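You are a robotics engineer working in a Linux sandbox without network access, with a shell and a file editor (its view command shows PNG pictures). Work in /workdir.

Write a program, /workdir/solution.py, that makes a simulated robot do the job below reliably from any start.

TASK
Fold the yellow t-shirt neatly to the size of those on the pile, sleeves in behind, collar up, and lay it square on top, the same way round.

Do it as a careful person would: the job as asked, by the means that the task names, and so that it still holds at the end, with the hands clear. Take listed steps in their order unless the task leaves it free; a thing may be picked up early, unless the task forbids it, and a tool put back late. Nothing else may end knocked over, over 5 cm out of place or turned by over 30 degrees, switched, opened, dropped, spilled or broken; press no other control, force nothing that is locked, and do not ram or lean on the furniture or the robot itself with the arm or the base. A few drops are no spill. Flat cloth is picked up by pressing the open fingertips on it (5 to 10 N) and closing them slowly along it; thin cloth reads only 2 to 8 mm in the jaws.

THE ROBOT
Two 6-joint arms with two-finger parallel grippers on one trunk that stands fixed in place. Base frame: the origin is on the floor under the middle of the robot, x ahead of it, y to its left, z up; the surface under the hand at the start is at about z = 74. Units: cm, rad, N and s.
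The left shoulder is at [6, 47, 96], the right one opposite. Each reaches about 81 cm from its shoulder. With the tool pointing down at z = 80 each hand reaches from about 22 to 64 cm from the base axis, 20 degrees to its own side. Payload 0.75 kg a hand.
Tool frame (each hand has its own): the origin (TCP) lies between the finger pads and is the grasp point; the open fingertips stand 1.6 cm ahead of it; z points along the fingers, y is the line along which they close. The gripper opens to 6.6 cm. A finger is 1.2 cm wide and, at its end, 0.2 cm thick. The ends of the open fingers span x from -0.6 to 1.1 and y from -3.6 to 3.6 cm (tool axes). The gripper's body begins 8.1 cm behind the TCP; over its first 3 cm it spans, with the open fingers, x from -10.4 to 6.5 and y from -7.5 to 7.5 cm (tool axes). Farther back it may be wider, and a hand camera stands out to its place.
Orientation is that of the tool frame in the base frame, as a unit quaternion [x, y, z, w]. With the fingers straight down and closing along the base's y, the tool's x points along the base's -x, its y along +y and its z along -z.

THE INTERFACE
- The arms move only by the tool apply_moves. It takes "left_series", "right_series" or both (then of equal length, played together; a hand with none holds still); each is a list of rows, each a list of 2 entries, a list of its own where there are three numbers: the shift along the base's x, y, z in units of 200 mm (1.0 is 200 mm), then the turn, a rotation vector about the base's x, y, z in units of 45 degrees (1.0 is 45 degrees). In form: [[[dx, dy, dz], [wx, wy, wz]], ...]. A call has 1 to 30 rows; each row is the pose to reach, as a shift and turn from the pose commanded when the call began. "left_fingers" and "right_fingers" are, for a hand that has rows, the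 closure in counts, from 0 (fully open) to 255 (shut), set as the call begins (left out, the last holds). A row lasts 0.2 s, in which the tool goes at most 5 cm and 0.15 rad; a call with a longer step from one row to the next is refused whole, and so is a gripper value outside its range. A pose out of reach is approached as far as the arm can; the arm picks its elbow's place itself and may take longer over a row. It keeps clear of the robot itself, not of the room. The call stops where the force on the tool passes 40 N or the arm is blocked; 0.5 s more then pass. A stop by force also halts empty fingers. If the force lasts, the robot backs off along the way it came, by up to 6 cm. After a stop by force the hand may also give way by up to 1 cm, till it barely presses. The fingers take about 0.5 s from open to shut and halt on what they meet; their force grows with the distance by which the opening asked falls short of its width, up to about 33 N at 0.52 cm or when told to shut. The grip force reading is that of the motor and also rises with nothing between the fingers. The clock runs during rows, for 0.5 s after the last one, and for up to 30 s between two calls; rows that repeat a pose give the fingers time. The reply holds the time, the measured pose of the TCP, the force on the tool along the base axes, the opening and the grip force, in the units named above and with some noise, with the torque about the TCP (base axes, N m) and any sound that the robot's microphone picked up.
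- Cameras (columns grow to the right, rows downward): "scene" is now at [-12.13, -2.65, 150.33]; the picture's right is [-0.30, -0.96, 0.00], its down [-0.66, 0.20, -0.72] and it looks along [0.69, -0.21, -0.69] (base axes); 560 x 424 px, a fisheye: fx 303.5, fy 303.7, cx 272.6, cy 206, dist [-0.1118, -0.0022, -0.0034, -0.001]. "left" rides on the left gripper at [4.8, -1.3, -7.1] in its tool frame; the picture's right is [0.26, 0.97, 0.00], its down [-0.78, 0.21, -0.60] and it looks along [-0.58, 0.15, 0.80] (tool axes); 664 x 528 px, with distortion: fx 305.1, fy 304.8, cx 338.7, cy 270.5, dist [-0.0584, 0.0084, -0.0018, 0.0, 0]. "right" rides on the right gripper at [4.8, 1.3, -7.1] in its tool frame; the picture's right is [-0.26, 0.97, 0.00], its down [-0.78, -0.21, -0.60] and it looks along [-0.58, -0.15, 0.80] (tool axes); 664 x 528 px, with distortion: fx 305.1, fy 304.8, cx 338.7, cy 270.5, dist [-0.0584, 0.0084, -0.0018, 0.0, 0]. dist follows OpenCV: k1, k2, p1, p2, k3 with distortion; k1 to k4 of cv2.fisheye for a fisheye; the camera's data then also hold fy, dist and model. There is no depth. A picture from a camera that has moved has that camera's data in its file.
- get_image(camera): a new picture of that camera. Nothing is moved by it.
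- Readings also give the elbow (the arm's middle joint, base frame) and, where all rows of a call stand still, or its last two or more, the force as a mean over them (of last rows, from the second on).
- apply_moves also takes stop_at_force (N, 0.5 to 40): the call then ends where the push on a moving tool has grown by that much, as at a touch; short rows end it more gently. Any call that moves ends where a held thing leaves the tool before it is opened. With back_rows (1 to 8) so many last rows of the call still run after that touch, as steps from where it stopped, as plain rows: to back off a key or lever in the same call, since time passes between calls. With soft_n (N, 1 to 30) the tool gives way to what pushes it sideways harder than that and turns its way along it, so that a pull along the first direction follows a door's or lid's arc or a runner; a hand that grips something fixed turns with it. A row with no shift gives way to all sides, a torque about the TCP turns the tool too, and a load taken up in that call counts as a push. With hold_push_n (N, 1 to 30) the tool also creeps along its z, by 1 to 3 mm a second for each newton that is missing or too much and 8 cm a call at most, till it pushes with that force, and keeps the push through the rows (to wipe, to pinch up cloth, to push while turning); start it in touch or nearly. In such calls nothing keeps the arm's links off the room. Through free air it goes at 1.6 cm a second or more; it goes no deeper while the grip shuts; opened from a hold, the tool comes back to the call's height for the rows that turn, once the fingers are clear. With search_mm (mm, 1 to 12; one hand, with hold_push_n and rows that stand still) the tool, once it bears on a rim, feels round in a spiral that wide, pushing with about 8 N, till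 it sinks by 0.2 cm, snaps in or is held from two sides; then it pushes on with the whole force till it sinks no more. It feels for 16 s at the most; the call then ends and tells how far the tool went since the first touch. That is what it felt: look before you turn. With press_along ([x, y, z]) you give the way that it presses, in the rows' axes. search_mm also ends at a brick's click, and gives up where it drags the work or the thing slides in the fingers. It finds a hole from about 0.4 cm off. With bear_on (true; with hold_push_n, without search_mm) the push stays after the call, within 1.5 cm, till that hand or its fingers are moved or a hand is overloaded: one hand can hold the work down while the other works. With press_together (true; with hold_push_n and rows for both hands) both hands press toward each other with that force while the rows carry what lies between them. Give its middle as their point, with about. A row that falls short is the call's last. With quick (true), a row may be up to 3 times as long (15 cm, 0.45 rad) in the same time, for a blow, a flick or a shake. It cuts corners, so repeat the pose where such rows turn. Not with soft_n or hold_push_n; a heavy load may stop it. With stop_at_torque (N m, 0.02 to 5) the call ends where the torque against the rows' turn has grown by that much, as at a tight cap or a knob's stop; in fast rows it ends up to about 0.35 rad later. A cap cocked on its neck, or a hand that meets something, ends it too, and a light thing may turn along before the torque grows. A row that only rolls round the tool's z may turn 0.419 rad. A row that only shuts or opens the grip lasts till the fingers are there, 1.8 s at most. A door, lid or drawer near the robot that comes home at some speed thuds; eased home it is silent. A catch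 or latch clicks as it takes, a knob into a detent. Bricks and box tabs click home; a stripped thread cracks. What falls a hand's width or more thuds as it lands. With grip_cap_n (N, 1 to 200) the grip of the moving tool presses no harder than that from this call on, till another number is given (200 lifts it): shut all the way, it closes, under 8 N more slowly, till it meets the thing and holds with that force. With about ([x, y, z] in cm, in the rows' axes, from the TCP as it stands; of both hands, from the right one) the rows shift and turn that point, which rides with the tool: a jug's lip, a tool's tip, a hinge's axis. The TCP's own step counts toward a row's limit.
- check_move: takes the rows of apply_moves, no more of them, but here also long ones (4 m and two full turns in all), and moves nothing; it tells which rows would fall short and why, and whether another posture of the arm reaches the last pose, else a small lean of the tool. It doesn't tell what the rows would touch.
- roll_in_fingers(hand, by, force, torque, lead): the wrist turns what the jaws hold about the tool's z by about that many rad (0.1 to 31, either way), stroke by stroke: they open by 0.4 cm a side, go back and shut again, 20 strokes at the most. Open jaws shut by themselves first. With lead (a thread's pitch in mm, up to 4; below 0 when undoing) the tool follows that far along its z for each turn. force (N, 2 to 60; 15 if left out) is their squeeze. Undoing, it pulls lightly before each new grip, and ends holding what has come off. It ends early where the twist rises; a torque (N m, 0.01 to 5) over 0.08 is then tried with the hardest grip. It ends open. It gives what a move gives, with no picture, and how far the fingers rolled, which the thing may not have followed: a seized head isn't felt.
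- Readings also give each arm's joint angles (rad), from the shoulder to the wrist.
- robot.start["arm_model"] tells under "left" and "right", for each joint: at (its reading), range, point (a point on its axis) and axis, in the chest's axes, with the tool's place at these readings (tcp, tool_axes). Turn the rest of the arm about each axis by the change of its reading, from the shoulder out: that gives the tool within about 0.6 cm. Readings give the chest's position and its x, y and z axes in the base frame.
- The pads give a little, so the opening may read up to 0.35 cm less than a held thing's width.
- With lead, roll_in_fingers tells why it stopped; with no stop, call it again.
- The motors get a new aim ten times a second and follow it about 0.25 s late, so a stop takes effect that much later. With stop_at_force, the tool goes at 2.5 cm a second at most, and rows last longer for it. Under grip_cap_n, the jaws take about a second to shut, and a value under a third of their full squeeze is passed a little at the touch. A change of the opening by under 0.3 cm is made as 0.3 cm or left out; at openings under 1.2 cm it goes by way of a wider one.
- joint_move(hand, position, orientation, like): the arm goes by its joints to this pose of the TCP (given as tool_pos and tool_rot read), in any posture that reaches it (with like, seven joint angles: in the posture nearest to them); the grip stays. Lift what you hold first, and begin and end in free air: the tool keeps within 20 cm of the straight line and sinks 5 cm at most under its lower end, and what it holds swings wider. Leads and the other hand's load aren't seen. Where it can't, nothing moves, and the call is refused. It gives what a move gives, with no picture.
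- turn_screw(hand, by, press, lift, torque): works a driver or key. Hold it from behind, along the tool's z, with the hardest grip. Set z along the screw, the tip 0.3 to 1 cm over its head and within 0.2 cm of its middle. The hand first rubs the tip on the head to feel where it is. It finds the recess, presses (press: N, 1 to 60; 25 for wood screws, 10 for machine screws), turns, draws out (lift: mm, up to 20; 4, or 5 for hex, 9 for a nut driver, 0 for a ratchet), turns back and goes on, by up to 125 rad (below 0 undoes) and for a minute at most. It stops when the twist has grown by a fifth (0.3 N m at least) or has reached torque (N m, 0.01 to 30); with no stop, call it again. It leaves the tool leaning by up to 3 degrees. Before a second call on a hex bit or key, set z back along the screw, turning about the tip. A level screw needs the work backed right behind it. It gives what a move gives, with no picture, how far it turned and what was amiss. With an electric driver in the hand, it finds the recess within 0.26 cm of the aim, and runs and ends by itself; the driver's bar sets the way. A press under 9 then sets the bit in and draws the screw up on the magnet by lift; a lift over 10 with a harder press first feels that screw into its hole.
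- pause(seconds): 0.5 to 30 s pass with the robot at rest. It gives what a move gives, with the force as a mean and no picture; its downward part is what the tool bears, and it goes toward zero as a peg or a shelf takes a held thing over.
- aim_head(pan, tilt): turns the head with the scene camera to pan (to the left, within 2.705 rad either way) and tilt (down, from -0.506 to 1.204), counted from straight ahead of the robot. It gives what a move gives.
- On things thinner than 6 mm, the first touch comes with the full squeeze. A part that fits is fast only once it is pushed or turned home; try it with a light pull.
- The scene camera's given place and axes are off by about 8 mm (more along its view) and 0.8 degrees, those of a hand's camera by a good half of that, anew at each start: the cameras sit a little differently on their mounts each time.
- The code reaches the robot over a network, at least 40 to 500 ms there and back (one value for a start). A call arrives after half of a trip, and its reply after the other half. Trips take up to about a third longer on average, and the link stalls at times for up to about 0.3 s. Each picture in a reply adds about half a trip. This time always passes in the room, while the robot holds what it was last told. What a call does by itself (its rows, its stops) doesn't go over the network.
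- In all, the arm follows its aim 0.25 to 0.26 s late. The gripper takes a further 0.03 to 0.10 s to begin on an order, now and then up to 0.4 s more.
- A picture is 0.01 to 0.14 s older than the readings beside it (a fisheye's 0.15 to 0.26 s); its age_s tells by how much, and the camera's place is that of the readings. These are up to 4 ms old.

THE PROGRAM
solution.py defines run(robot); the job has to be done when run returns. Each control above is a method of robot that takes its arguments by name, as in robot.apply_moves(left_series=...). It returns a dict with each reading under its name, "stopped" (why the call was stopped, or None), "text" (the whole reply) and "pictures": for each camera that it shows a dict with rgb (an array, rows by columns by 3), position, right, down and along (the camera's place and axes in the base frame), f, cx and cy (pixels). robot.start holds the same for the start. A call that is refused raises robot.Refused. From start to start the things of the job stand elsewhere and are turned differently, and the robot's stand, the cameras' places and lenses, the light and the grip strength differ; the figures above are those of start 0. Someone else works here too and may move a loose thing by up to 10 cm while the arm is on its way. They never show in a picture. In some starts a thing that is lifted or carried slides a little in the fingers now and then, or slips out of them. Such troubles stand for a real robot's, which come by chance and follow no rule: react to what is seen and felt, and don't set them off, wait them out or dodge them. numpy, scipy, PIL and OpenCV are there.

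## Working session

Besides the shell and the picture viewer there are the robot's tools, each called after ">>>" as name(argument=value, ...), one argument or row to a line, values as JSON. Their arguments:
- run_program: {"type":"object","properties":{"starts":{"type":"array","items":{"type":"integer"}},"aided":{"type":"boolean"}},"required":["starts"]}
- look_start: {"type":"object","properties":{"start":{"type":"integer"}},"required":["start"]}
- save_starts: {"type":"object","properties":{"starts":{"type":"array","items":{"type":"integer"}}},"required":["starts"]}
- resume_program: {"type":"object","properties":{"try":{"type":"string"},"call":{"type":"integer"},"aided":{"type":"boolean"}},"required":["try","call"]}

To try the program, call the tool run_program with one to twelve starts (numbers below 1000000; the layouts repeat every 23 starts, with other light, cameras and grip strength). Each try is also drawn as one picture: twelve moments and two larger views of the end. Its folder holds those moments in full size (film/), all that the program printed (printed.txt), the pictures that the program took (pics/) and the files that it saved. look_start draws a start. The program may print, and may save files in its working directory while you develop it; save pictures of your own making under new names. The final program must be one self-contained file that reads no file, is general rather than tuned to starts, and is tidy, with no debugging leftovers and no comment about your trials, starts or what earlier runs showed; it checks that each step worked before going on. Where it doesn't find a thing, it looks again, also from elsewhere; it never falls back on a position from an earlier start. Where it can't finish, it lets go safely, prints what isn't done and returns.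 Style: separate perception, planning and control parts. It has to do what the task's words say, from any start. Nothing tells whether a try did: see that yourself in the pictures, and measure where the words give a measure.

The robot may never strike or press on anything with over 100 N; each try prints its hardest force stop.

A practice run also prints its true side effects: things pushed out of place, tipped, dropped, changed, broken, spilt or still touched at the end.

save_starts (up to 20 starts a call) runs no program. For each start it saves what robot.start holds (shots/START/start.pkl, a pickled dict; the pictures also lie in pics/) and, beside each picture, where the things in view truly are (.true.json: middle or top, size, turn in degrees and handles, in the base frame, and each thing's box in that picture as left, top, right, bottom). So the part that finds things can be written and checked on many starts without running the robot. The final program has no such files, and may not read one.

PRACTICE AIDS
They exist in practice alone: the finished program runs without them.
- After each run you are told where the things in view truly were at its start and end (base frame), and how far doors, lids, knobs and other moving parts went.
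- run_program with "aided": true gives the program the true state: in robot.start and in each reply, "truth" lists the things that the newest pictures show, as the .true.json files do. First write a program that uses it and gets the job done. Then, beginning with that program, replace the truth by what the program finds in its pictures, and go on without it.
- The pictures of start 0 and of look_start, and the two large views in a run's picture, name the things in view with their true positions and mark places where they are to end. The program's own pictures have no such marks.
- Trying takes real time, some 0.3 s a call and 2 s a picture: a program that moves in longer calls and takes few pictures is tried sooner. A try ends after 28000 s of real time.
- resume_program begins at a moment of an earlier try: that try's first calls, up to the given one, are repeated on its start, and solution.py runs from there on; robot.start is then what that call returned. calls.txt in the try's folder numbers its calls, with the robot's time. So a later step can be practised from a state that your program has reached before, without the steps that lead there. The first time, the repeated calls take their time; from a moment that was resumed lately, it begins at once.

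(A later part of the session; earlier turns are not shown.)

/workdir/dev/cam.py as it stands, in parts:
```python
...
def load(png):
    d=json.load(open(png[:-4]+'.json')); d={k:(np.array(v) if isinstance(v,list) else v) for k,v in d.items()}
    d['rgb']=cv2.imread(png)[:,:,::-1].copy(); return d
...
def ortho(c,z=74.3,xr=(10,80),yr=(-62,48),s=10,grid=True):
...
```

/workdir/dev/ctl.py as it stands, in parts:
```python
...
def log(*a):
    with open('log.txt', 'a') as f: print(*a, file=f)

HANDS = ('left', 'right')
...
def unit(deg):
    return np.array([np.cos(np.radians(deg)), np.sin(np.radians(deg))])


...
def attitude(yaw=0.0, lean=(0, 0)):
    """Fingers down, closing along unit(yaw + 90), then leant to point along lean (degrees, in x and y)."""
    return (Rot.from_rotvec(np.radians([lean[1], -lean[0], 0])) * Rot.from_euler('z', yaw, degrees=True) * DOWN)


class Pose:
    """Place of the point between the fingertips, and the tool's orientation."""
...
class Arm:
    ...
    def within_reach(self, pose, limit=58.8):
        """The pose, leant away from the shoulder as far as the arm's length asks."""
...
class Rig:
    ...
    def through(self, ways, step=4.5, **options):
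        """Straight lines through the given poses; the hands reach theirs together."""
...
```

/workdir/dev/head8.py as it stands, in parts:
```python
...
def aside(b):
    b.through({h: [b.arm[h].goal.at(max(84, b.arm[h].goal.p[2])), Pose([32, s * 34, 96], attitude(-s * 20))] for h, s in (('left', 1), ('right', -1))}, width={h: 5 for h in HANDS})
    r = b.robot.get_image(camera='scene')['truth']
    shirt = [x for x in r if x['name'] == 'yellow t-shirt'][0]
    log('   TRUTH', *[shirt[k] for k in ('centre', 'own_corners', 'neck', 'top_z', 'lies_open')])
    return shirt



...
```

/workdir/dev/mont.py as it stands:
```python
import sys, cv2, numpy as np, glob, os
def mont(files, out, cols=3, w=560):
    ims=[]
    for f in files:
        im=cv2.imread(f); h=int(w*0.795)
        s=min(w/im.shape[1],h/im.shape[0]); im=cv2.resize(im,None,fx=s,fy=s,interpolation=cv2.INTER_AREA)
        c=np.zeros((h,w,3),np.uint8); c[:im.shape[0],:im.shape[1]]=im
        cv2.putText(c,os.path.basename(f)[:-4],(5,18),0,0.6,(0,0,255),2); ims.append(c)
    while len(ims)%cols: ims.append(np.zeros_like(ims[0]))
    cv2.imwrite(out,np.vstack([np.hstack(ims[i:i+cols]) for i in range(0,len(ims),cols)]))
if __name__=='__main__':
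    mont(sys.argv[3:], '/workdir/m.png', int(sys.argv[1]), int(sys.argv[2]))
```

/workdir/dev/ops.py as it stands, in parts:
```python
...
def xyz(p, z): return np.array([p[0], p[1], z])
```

View /workdir/m.png

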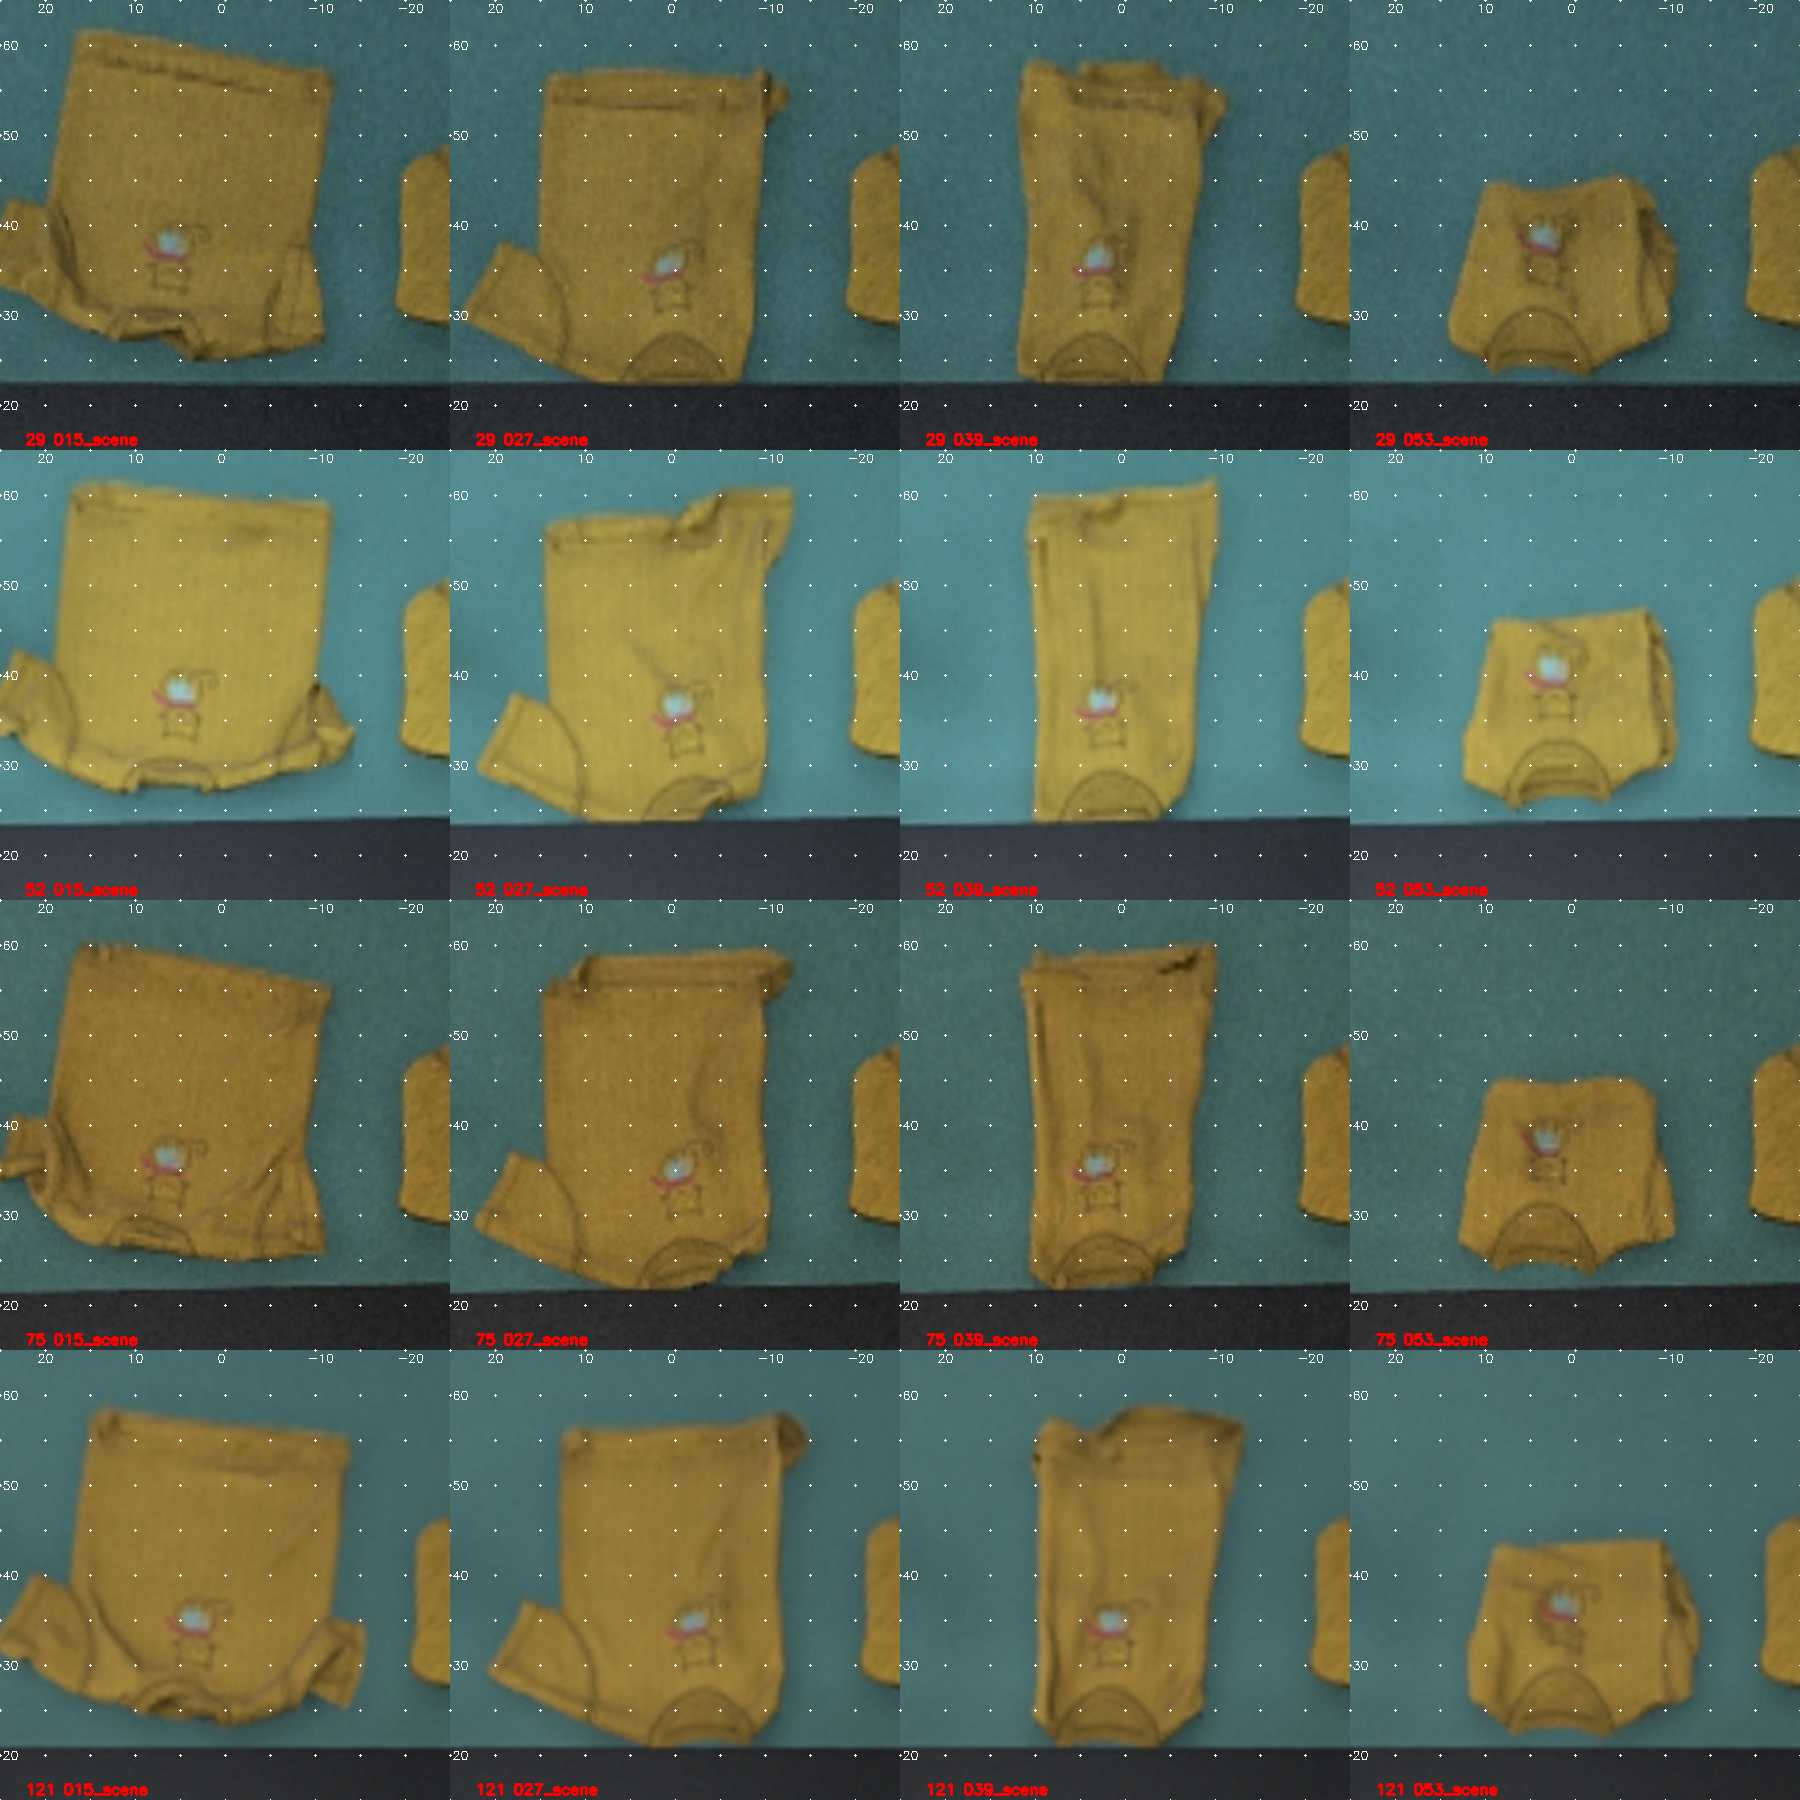

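```bash
cd /workdir/dev; python mont.py 3 600 $(for s in 29 52 75 98 121 144; do ls ../runs/013_start$s/pics/*left.png | sed -n '2p'; done); for s in 29 52 75 98 121 144; do head -1 ../runs/013_start$s/log.txt; grep TRUTH ../runs/013_start$s/log.txt | sed -n '5p;7p'; done
```

```text
variant 0
   TRUTH [38.3, -0.3, 74.9] [[51.3, -13.3, 75.3], [53.0, 8.4, 74.2], [26.9, -1.3, 74.8], [32.4, -0.7, 74.1]] [21.6, 1.5, 74.2] 77.0 0.56
   TRUTH [34.0, -0.6, 75.5] [[32.7, -8.7, 74.1], [29.6, 9.2, 74.6], [28.5, -0.6, 74.9], [28.6, -5.5, 74.7]] [23.9, 2.0, 74.2] 78.3 0.36
variant 1
   TRUTH [38.7, -0.3, 74.8] [[58.8, -12.1, 75.6], [53.9, 7.2, 74.2], [26.0, -3.5, 74.4], [34.4, -1.9, 74.1]] [21.5, 0.7, 74.2] 76.8 0.58
   TRUTH [34.6, -0.5, 75.3] [[30.3, -12.0, 74.2], [29.0, 11.1, 75.4], [27.5, -1.0, 74.8], [31.8, -3.6, 75.2]] [24.8, 0.7, 74.2] 77.5 0.34
variant 2
   TRUTH [39.4, -0.2, 74.8] [[59.3, -11.9, 75.4], [56.0, 6.5, 74.2], [27.3, -3.9, 74.4], [31.4, -4.2, 74.2]] [22.4, 0.9, 74.2] 76.8 0.58
   TRUTH [34.8, -0.3, 75.4] [[31.6, -11.4, 74.1], [30.1, 7.9, 74.3], [29.1, -1.0, 74.4], [30.5, -6.4, 74.3]] [24.9, 2.1, 74.2] 77.7 0.34
variant 3
   TRUTH [38.0, -1.0, 74.8] [[54.4, -12.4, 76.4], [49.4, 2.8, 74.5], [25.2, -3.2, 74.1], [31.2, -2.7, 74.1]] [21.2, 0.5, 74.2] 76.6 0.54
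   TRUTH [34.4, -1.4, 75.5] [[31.2, -9.5, 74.2], [30.8, 7.3, 76.1], [28.8, -2.4, 74.9], [28.3, -11.5, 75.0]] [25.0, 2.0, 74.3] 78.1 0.34
variant 4
   TRUTH [39.3, 0.2, 74.8] [[55.9, -13.3, 76.4], [52.0, 9.2, 74.9], [27.5, 1.4, 74.1], [32.3, -1.4, 74.2]] [22.5, 1.9, 74.2] 77.3 0.59
   TRUTH [34.5, -0.5, 75.2] [[33.3, -12.4, 74.1], [33.7, 11.7, 74.2], [27.7, 2.4, 74.4], [29.1, -6.4, 74.9]] [24.1, 1.6, 74.2] 77.7 0.38
variant 5
   TRUTH [39.6, 0.4, 74.8] [[56.6, -11.7, 76.6], [51.8, 6.8, 74.2], [26.9, -2.4, 74.3], [33.4, -1.0, 74.1]] [22.7, 1.8, 74.2] 77.2 0.56
   TRUTH [34.6, 0.3, 75.3] [[33.3, -7.8, 74.2], [32.9, 12.0, 75.0], [26.9, 1.1, 74.4], [27.7, -7.2, 74.1]] [24.6, 2.6, 74.2] 77.6 0.36
```

View /workdir/m.png

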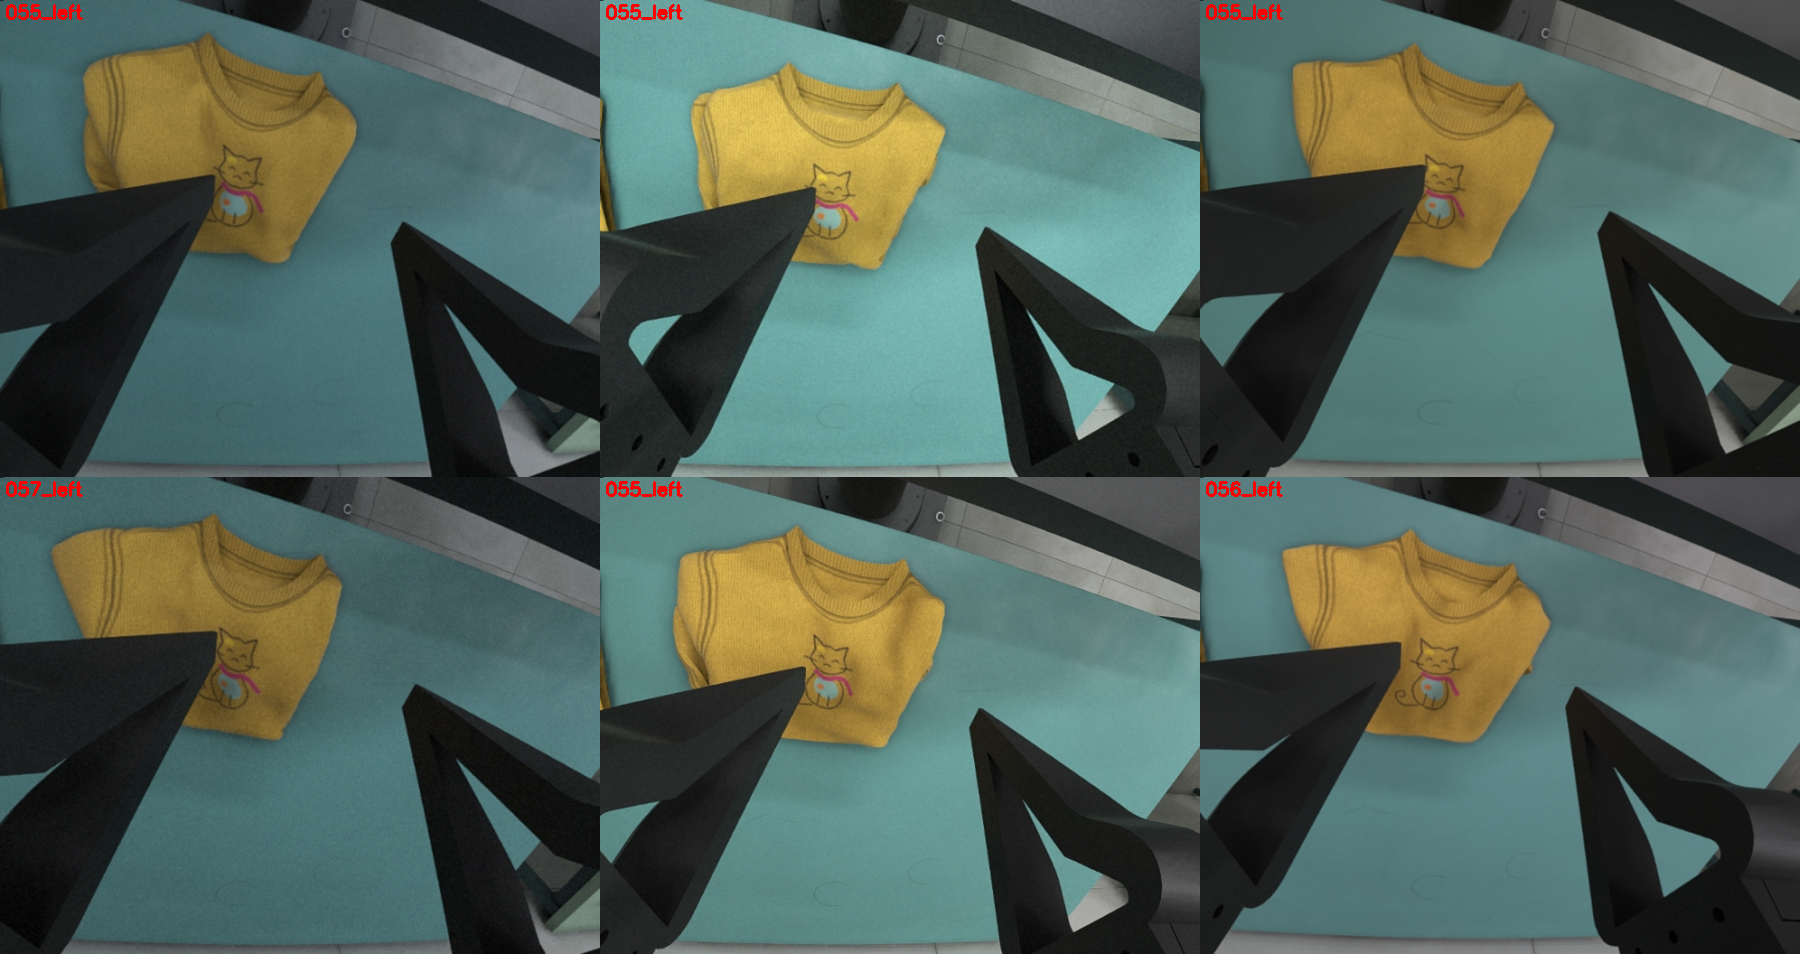

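```bash
cd /workdir/dev; sed -n '/^def job\|^def run/,$p' ../runs/011_start15/solution.py | head -40; echo ------; sed -n '/^def job/,$p' ../runs/012_start6/solution.py | head -24; for d in ../runs/011_*; do echo $d $(head -1 $d/log.txt); done; for d in ../runs/012_*; do echo $d $(head -1 $d/log.txt); done
```

```text
def run(robot):
    b = Rig(robot); v = key(robot, KEYS); log('variant', v)
    robot.aim_head(pan=0.0, tilt=0.9)
    if v == 0: return probe(robot, b)
    shirt, pile = truth(robot)
    c = np.array(shirt['own_corners'])[:, :2]; o = (c[0] + c[1]) / 2; ev = (c[1] - c[0]) / np.linalg.norm(c[1] - c[0]); eu = np.array([ev[1], -ev[0]])
    P = lambda u, w: o + u * eu + w * ev
    if v < 5:
        for s, far, near in ((1, 'left', 'right'), (-1, 'right', 'left')):
            tuck(b, {far: P(33.5, 9 * s), near: P(4.5, 9 * s)}, -s * ev, {far: 13, near: 8}, op=(5, 5, 4, 4)[v - 1], out=(0, 1, 0.5, 1)[v - 1])
            park(b)
            shirt, _ = truth(robot)
        b.through({'left': [Pose([28, 3, 100], attitude(0, (-15, 0)))]}); b.pic('left'); park(b, False)
        h = 'right'; yaw = 90
        mid = np.array([shirt['neck'][0] - 19.5, -1])
        pinch(b, {h: b.reachable(h, xyz(mid, TABLE + 0.3), yaw, along=90)}, (6.6, 5, 6.6, 5)[v - 1], level=TABLE + 0.4)
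        b.through({h: [b.arm[h].goal.moved(0, 0, 3), Pose(xyz(mid + [0, -6], 100), attitude(yaw))]}, step=2); b.show('up', [h]); b.pic('scene'); b.pic('left')
        e = unit(pile['yaw'] + 90); pc = np.array(pile['centre'][:2]); py = bearing(e) + 90
        b.through({h: [Pose(xyz(pc + e * 10, 100), attitude(py))]}, step=3); b.show('over', [h]); b.pic('scene')
        ln = (0, 0, 30, 30)[v - 1]
        b.through({h: [Pose(xyz(pc + e * 10, 97), attitude(py)), Pose(xyz(pc + e * 2, 89), attitude(py, e * ln / 2)), Pose(xyz(pc - e * 8.5, 79.3), attitude(py, e * ln))]}, step=1.5); b.show('laid', [h]); b.pic('scene'); b.pic(h)
        b.play({h: [b.arm[h].goal]}, width={h: 3})
        b.through({h: [b.arm[h].goal.moved(*(-e * 2.5), 0), b.arm[h].goal.moved(*(-e * 3), 8)]}, step=2)
        b.through({h: [Pose(xyz(pc - e * 8, 100), attitude(bearing(e), -e * 10))]}, width={h: FULL}); b.pic(h)
        park(b)
        return
    s = 1 if o[1] < 1 else -1
    far, near = ('left', 'right') if s > 0 else ('right', 'left')
    d = 3.6
    sl, hm = np.array([30.6 - 0.31 * d, 23 - 0.95 * d]), np.array([0.71 * d, 15.1 - 0.71 * d])
    g = {far: P(sl[0], s * sl[1]), near: P(hm[0], s * hm[1])}
    yaw = {far: bearing(eu) - s * 18, near: bearing(eu) + s * 45}
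    pinch(b, {h: b.reachable(h, xyz(g[h], TABLE), yaw[h], along=yaw[h]) for h in g}, 4.2)
    L = np.linalg.norm(g[far] - g[near]) - 2.5; a0 = bearing(g[far] - g[near]); m0 = (g[far] + g[near]) / 2
    def line(m, a, z, tilt=0, lean=(0, 0), extra=0):
        return {h: Pose(xyz(m + k * unit(a) * (L + extra) / 2, z + k * tilt), attitude(yaw[h] + a - a0, lean)) for h, k in ((far, 1), (near, -1))}
    def go(*ls, **kw): b.through({h: [l[h] for l in ls] for h in g}, **kw)
    yc = 8.0
    go(line(m0 - s * ev * 1, a0, 78, extra=2), line(m0 - s * ev * 5, a0, 92, 2, extra=2), line(np.array([36, yc / 2]), s * 50, 108, 3, (25, 0), extra=2), step=3); b.show('up'); b.pic('scene')
    go(line(np.array([23, yc - 3]), s * 90, 115, 3, (20, 0), extra=2), step=3); b.show('hang'); b.pic('scene')
------
../runs/011_start0 variant 5
../runs/011_start10 variant 7
../runs/011_start15 variant 1
../runs/011_start18 variant 8
../runs/011_start29 variant 0
../runs/011_start38 variant 2
../runs/011_start5 variant 6
../runs/011_start61 variant 3
../runs/011_start84 variant 4
../runs/012_start121 variant 4
../runs/012_start144 variant 5
../runs/012_start167 variant 6
../runs/012_start190 variant 7
../runs/012_start213 variant 8
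../runs/012_start236 variant 9
../runs/012_start259 variant 10
../runs/012_start29 variant 0
../runs/012_start52 variant 1
../runs/012_start6 variant 11
../runs/012_start75 variant 2
../runs/012_start98 variant 3
```

```bash
cd /workdir/dev; sed -n '/^def probe/,/^def run/p' ../runs/011_start15/solution.py | head -40; head -c 2500 ../runs/011_start29/log.txt; python - <<'E'
import pickle
s=pickle.load(open('/workdir/shots/6/start.pkl','rb'))
print(s['arm_model']['left']); print(s['arm_model']['right']['range'])
E
```

```text
def probe(robot, b):
    h = 'left'; a = b.arm[h]
    for yaw, lean in ((0, (0, 0)), (0, (15, 0)), (0, (30, 0)), (0, (-15, 0)), (-45, (0, 0)), (-45, (14, -14)), (-90, (0, 0)), (-90, (0, -25)), (-135, (0, 0)), (-180, (0, 0)), (90, (0, 0)), (-90, (30, 0))):
        lo, hi, why = 12, 36, ''
        for _ in range(5):
            x = (lo + hi) / 2; rows = []
            for pose in (Pose([36, 10, 90], attitude(yaw / 2, lean)), Pose([36, 10, 85], attitude(yaw, lean)), Pose([36, 10, 74.3], attitude(yaw, lean)), Pose([x, 10, 74.3], attitude(yaw, lean))):
                rows.append([((pose.tcp - a.command[0]) / 20).tolist(), ((pose.r * a.command[1].inv()).as_rotvec() / (np.pi / 4)).tolist()])
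            t = robot.check_move(left_series=rows)['text']
            if 'every row' in t: hi = x
            else: lo = x; why = t
        log(yaw, lean, hi, why[:150])


def tuck(b, pts, inward, H, op=5, lean=0, out=0.0, pics=True):
    """pts: hand -> xy on the crease"""
    yaw = wrap(2 * (bearing(inward) - 90)) / 2
    base = {h: b.reachable(h, xyz(p, TABLE), yaw, along=yaw) for h, p in pts.items()}
    pinch(b, base, op, pics=False)
    at = lambda h, k, dz=0, o=0, l=0: Pose(xyz(pts[h] + inward * (H[h] * k - o), TABLE + H[h] * k + dz), Rot.from_rotvec(np.radians(l) * np.array([inward[1], -inward[0], 0])) * base[h].r)
    b.through({h: [at(h, 0.1, 1), at(h, 1, 0.5)] for h in pts}, step=2.2); b.show('up')
    b.through({h: [at(h, 0.5, 0, 1, lean / 2), at(h, 0, 0.8, out, lean)] for h in pts}, step=1.8); b.show('down')
    b.play({h: [b.arm[h].goal] for h in pts}, width={h: 2.5 for h in pts})
    b.through({h: [b.arm[h].goal.moved(*(-inward * 2.5), 0), b.arm[h].goal.moved(*(-inward * 3.5), 6)] for h in pts}, step=2.2)


def run(robot):
variant 0
0 (0, 0) 23.25 left hand would fall short: row 4 (row 4: the arm would meet the robot's body; short by 0.7 cm and 0.0 rad; another posture of the arm reaches the las
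0 (15, 0) 27.0 left hand would fall short: row 4 (row 4: the arm would meet the robot's body; short by 0.3 cm and 0.0 rad; no clear posture reaches the last pose fro
0 (30, 0) 28.5 left hand would fall short: row 4 (row 4: the arm would meet the robot's body; short by 0.7 cm and 0.0 rad; no clear posture reaches the last pose fro
0 (-15, 0) 18.75 left hand would fall short: row 4 (row 4: the arm would meet the robot's body; short by 1.0 cm and 0.0 rad; no clear posture reaches the last pose fro
-45 (0, 0) 24.0 left hand would fall short: row 4 (row 4: the arm would meet the robot's body; short by 0.6 cm and 0.0 rad; no clear posture reaches the last pose fro
-45 (14, -14) 26.25 left hand would fall short: row 4 (row 4: the arm would meet the robot's body; short by 0.9 cm and 0.0 rad; no clear posture reaches the last pose fro
-90 (0, 0) 24.0 left hand would fall short: row 4 (row 4: the arm would meet the robot's body; short by 0.4 cm and 0.0 rad; no clear posture reaches the last pose fro
-90 (0, -25) 25.5 left hand would fall short: row 4 (row 4: the arm would meet the robot's body; short by 0.4 cm and 0.0 rad; no clear posture reaches the last pose fro
-135 (0, 0) 24.0 left hand would fall short: row 4 (row 4: the arm would meet the robot's body; short by 0.7 cm and 0.0 rad; no clear posture reaches the last pose fro
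-180 (0, 0) 21.0 left hand would fall short: row 4 (row 4: the arm would meet the robot's body; short by 0.4 cm and 0.0 rad; no clear posture reaches the last pose fro
90 (0, 0) 24.0 left hand would fall short: row 4 (row 4: the arm would meet the robot's body; short by 0.6 cm and 0.0 rad; no clear posture reaches the last pose fro
-90 (30, 0) 30.0 left hand would fall short: row 4 (row 4: the arm would meet the robot's body; short by 0.6 cm and 0.0 rad; no clear posture reaches the last pose fro
{'at': [0.88261, 0.17523, 0.0, 1.31371, 0.00017, 1.66592, 0.88191], 'range': [[-3.05433, 3.05433], [-1.81514, 1.22173], [0.0, 0.0], [0.03491, 3.10669], [-3.05433, 3.05433], [-1.8326, 2.19911], [-3.05433, 3.05433]], 'point': [[6.0, 47.0, -4.81], [6.0, 47.0, 0.0], [6.0, 47.0, 0.0], [13.05, 38.43, 28.5], [25.71, 23.04, 30.14], [32.04, 15.34, 30.95], [31.95, 15.45, 20.48]], 'axis': [[0.0, 0.0, -1.0], [0.7723, 0.6352, 0.0], [0.0, 0.0, 0.0], [0.7723, 0.6352, 0.0], [-0.6331, 0.7698, -0.0817], [0.7724, 0.6352, -0.0002], [0.0087, -0.0102, 0.9999]], 'slides': [False, False, False, False, False, False, False], 'tcp': [31.87, 15.54, 10.98], 'tool_axes': [[-1.0, -0.0001, 0.0079], [-0.0001, 0.9999, 0.0102], [-0.0079, 0.0102, -0.9999]]}
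[[-3.05433, 3.05433], [-1.81514, 1.22173], [0.0, 0.0], [0.03491, 3.10669], [-3.05433, 3.05433], [-1.8326, 2.19911], [-3.05433, 3.05433]]
```

```bash
cd /workdir/dev; python - <<'E'
import sys; sys.path.insert(0,'.')
from cam import *
import glob
ims=[]
for s in range(0,23):
    f=glob.glob(f'/workdir/shots/{s}/pics/*scene.png')[0]
    t=json.load(open(f[:-4]+'.true.json'))['things']
    p=max([x for x in t if x['name']!='yellow t-shirt'],key=lambda x:x['centre'][2])
    c=p['centre']; im=ortho(load(f),78.1,(c[0]-17,c[0]+17),(c[1]-17,c[1]+17),8,grid=False)[:270,:270]
    e=np.array([np.cos(np.radians(p['yaw']+90)),np.sin(np.radians(p['yaw']+90))]); n=np.array([-e[1],e[0]])
    q=np.array([a*9.95*e+b*9*n for a,b in ((1,1),(1,-1),(-1,-1),(-1,1))])
    cv2.polylines(im,[np.int32(np.stack([(17-q[:,1])*8,(17-q[:,0])*8],1))],True,(0,0,255),1)
    cv2.putText(im,f"{s} {p['size']}",(3,14),0,0.45,(255,255,255),1); ims.append(im)
ims.append(ims[0]*0)
cv2.imwrite('/workdir/m.png',np.vstack([np.hstack(ims[i:i+6]) for i in range(0,24,6)]))
E
```

```text
(no output)
```

View /workdir/m.png

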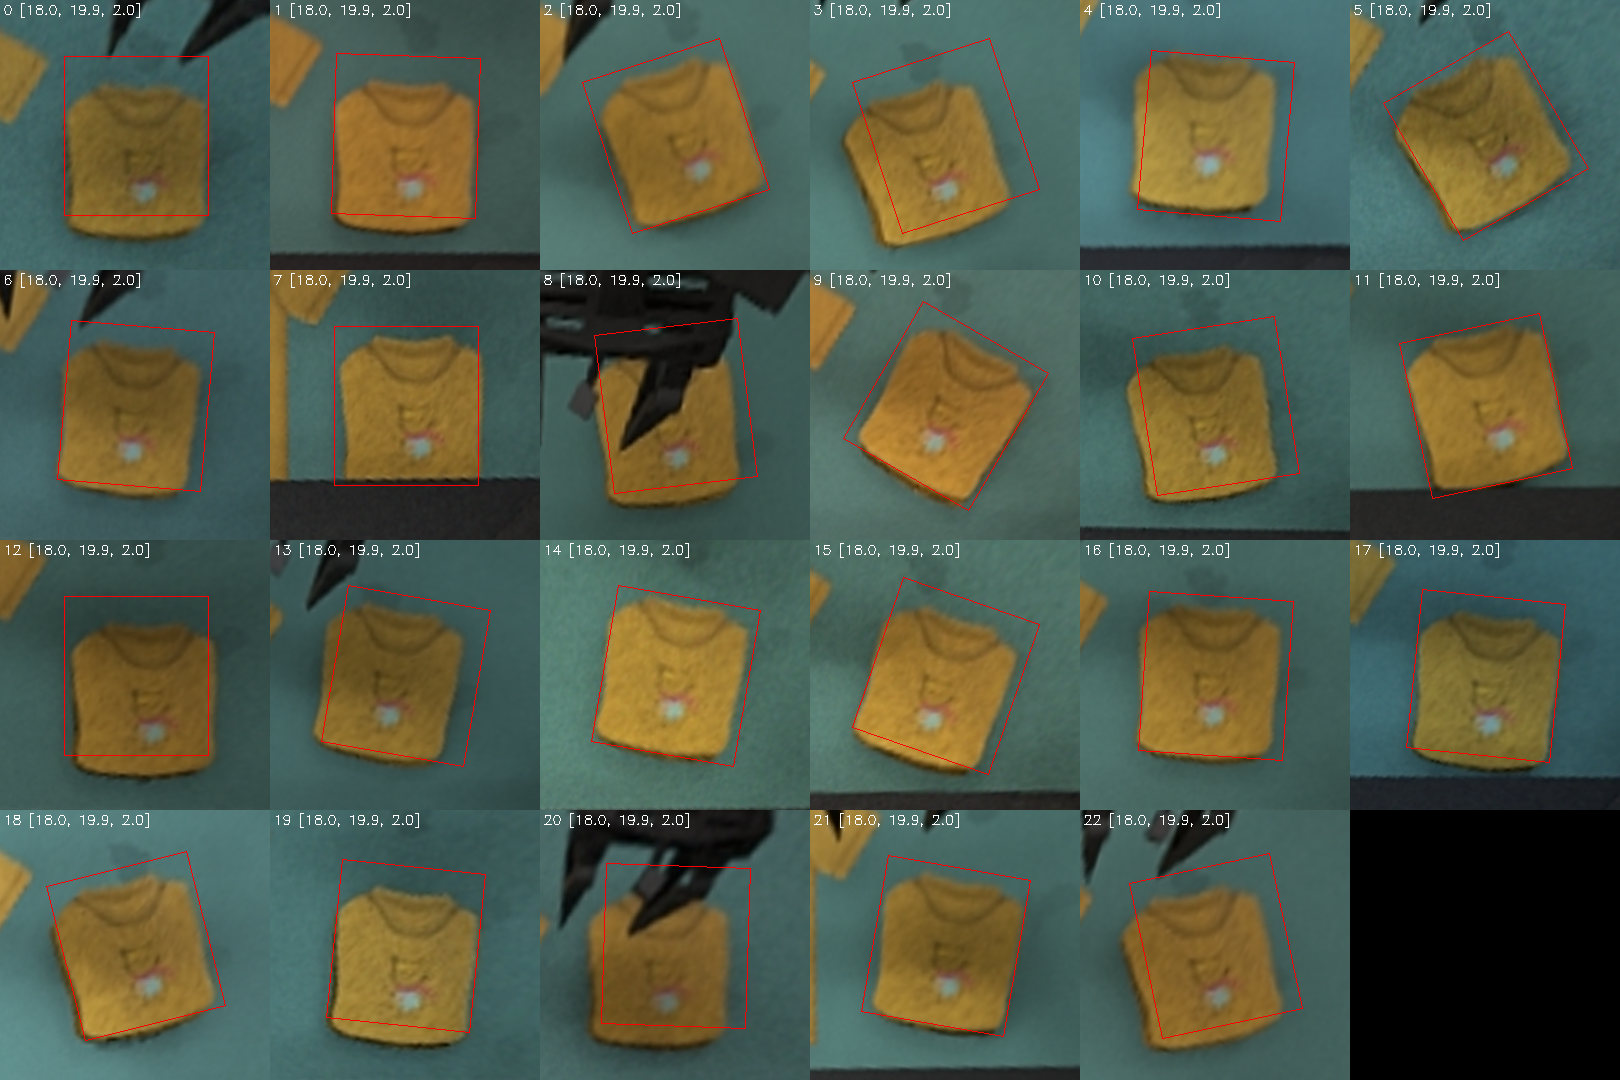

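```bash
cd /workdir/dev; cat > p1.py <<'E'
def chk(b, tag, ways):
    kw = {}
    for h, poses in ways.items():
        a = b.arm[h]; rows = []; prev = np.zeros(3)
        for p in poses:
            p = a.within_reach(p)
            rv = (p.r * a.command[1].inv()).as_rotvec()
            rows.append([((p.tcp - a.command[0]) / 20).tolist(), (rv / (np.pi / 4)).tolist()])
        kw[h + '_series'] = rows
    try: t = b.robot.check_move(**kw)['text']
    except Exception as e: t = repr(e)
    log(tag, t[:420])

def pair(m, beta, S, z, lean=(0, 0)):
    e = unit(beta)
    return {'left': Pose(xyz(np.array(m) + e * S / 2, z), attitude(beta - 180, -e * lean[0])), 'right': Pose(xyz(np.array(m) - e * S / 2, z), attitude(beta, e * lean[1]))}

def job(robot):
    b = Rig(robot)
    b.through({h: [p] for h, p in pair((40, 0), 90, 40, 100).items()})
    for S in (24.5, 27):
        for lean in ((0, 0), (12, 0), (12, 12)):
            ls = [pair((42, 0), 135, 32, 96), pair((34 + S / 2, -2), 180, S, 90, lean), pair((34 + S / 2, -2), 180, S, 74.5, lean), pair((44, 5), 175, S, 92, lean), pair((44, 6), 165, S, 108, lean), pair((44, 2), 135, S, 108, lean)]
            chk(b, f'first {S} {lean}', {h: [l[h] for l in ls] for h in HANDS})
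            lean = lean[::-1]
            ls = [pair((44, -2), 90, S, 108, lean), pair((44, -10), 45, S, 108, lean), pair((43.5, -13.6), 22, S, 105, lean), pair((43.5, -5), 18, S, 98, lean), pair((43.5, 3), 15, S, 90, lean), pair((43.5, 12), 12, S, 82, lean), pair((43.5, 20), 8, S, 75, lean), pair((43.5, 23), 8, S, 75, lean)]
            chk(b, f'second {S} {lean}', {h: [l[h] for l in ls] for h in HANDS})
            ls = [pair((44, 2), 45, S + 4, 96, lean), pair((45, 4), 8, S, 85, lean), pair((45, 4), 8, S, 74.5, lean), pair((44, 15), 8, S, 87, lean)]
            chk(b, f'B {S} {lean}', {h: [l[h] for l in ls] for h in HANDS})
    for yl, yr in ((90, -90), (-90, 90), (90, 90), (-90, -90)):
        for lean in (20, 30):
            def two(m, beta, z, half=6.5, lean=lean):
                n = unit(beta + 90)
                return {'left': Pose(xyz(np.array(m) + n * half, z), attitude(beta + yl, -n * lean)), 'right': Pose(xyz(np.array(m) - n * half, z), attitude(beta + yr, n * lean))}
            first = {'left': Pose([40, 20, 100], attitude(yl / 2)), 'right': Pose([40, -20, 100], attitude(yr / 2))}
            ls = [first, two((43, 8), 8, 90, 12), two((43, 11), 8, 74.5), two((43, 11), 8, 98), two((47, 0), 8, 101), two((48, -20), 0, 99), two((38, -20), 0, 89), two((28, -20), 0, 79)]
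            chk(b, f'half {yl} {yr} {lean}', {h: [l[h] for l in ls] for h in HANDS})
E
cat ctl.py ops.py head8.py p1.py > ../solution.py
```

```text
(no output)
```

>>> run_program(
  starts=[6],
  aided=true,
)

```text
start 6: the program ran to its end; ended at 15 s after 27 calls; force stops 0; side effects: none; picture: runs/017_start6/film.png
truly, at the start (base frame, cm): yellow t-shirt middle [45.6, 4.0, 74.2], its own corners (two of the hem, then the upper outer ends) [[25.1, -11.1, 74.2], [25.1, 19.1, 74.3], [55.7, 27.0, 74.3], [55.7, -19.0, 74.3]], the middle of its top edge [63.6, 4.0, 74.2], 100% lying open; folded yellow t-shirt middle [36.8, -29.3, 77.0], turned -95.0 degrees; folded yellow t-shirt middle [37.2, -30.0, 75.0], turned -98.0 degrees
truly, at the end (base frame, cm): yellow t-shirt middle [45.6, 4.0, 74.2], its own corners (two of the hem, then the upper outer ends) [[25.1, -11.1, 74.2], [25.1, 19.1, 74.3], [55.7, 27.0, 74.3], [55.7, -19.0, 74.3]], the middle of its top edge [63.6, 4.0, 74.2], 100% lying open; folded yellow t-shirt middle [36.8, -29.3, 77.0], turned -95.0 degrees; folded yellow t-shirt middle [37.2, -30.0, 75.0], turned -98.0 degrees
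```

```bash
cd /workdir; cut -c1-330 runs/017_start6/log.txt
```

```text
first 24.5 (0, 0) every row is in reach
second 24.5 (0, 0) every row is in reach
B 24.5 (0, 0) every row is in reach
first 24.5 (12, 0) every row is in reach
second 24.5 (0, 12) every row is in reach
B 24.5 (0, 12) every row is in reach
first 24.5 (12, 12) every row is in reach
second 24.5 (12, 12) every row is in reach
B 24.5 (12, 12) every row is in reach
first 27 (0, 0) every row is in reach
second 27 (0, 0) every row is in reach
B 27 (0, 0) every row is in reach
first 27 (12, 0) every row is in reach
second 27 (0, 12) every row is in reach
B 27 (0, 12) every row is in reach
first 27 (12, 12) every row is in reach
second 27 (12, 12) every row is in reach
B 27 (12, 12) every row is in reach
half 90 -90 20 left hand would fall short: row 2, 3, 4, 5, 6, 7, 8 (row 2: joint 6 at its end (1 is at the shoulder); short by 1.9 cm and 0.995 rad; another posture of the arm reaches the last pose)
half 90 -90 30 left hand would fall short: row 2, 3, 4, 5, 6, 7, 8 (row 2: joint 6 at its end (1 is at the shoulder); short by 2.2 cm and 1.082 rad; another posture of the arm reaches the last pose)
half -90 90 20 every row is in reach
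half -90 90 30 every row is in reach
half 90 90 20 left hand would fall short: row 2, 3, 4, 5, 6, 7, 8 (row 2: joint 6 at its end (1 is at the shoulder); short by 1.9 cm and 0.995 rad; another posture of the arm reaches the last pose)
half 90 90 30 left hand would fall short: row 2, 3, 4, 5, 6, 7, 8 (row 2: joint 6 at its end (1 is at the shoulder); short by 2.2 cm and 1.082 rad; another posture of the arm reaches the last pose)
half -90 -90 20 every row is in reach
half -90 -90 30 every row is in reach
```

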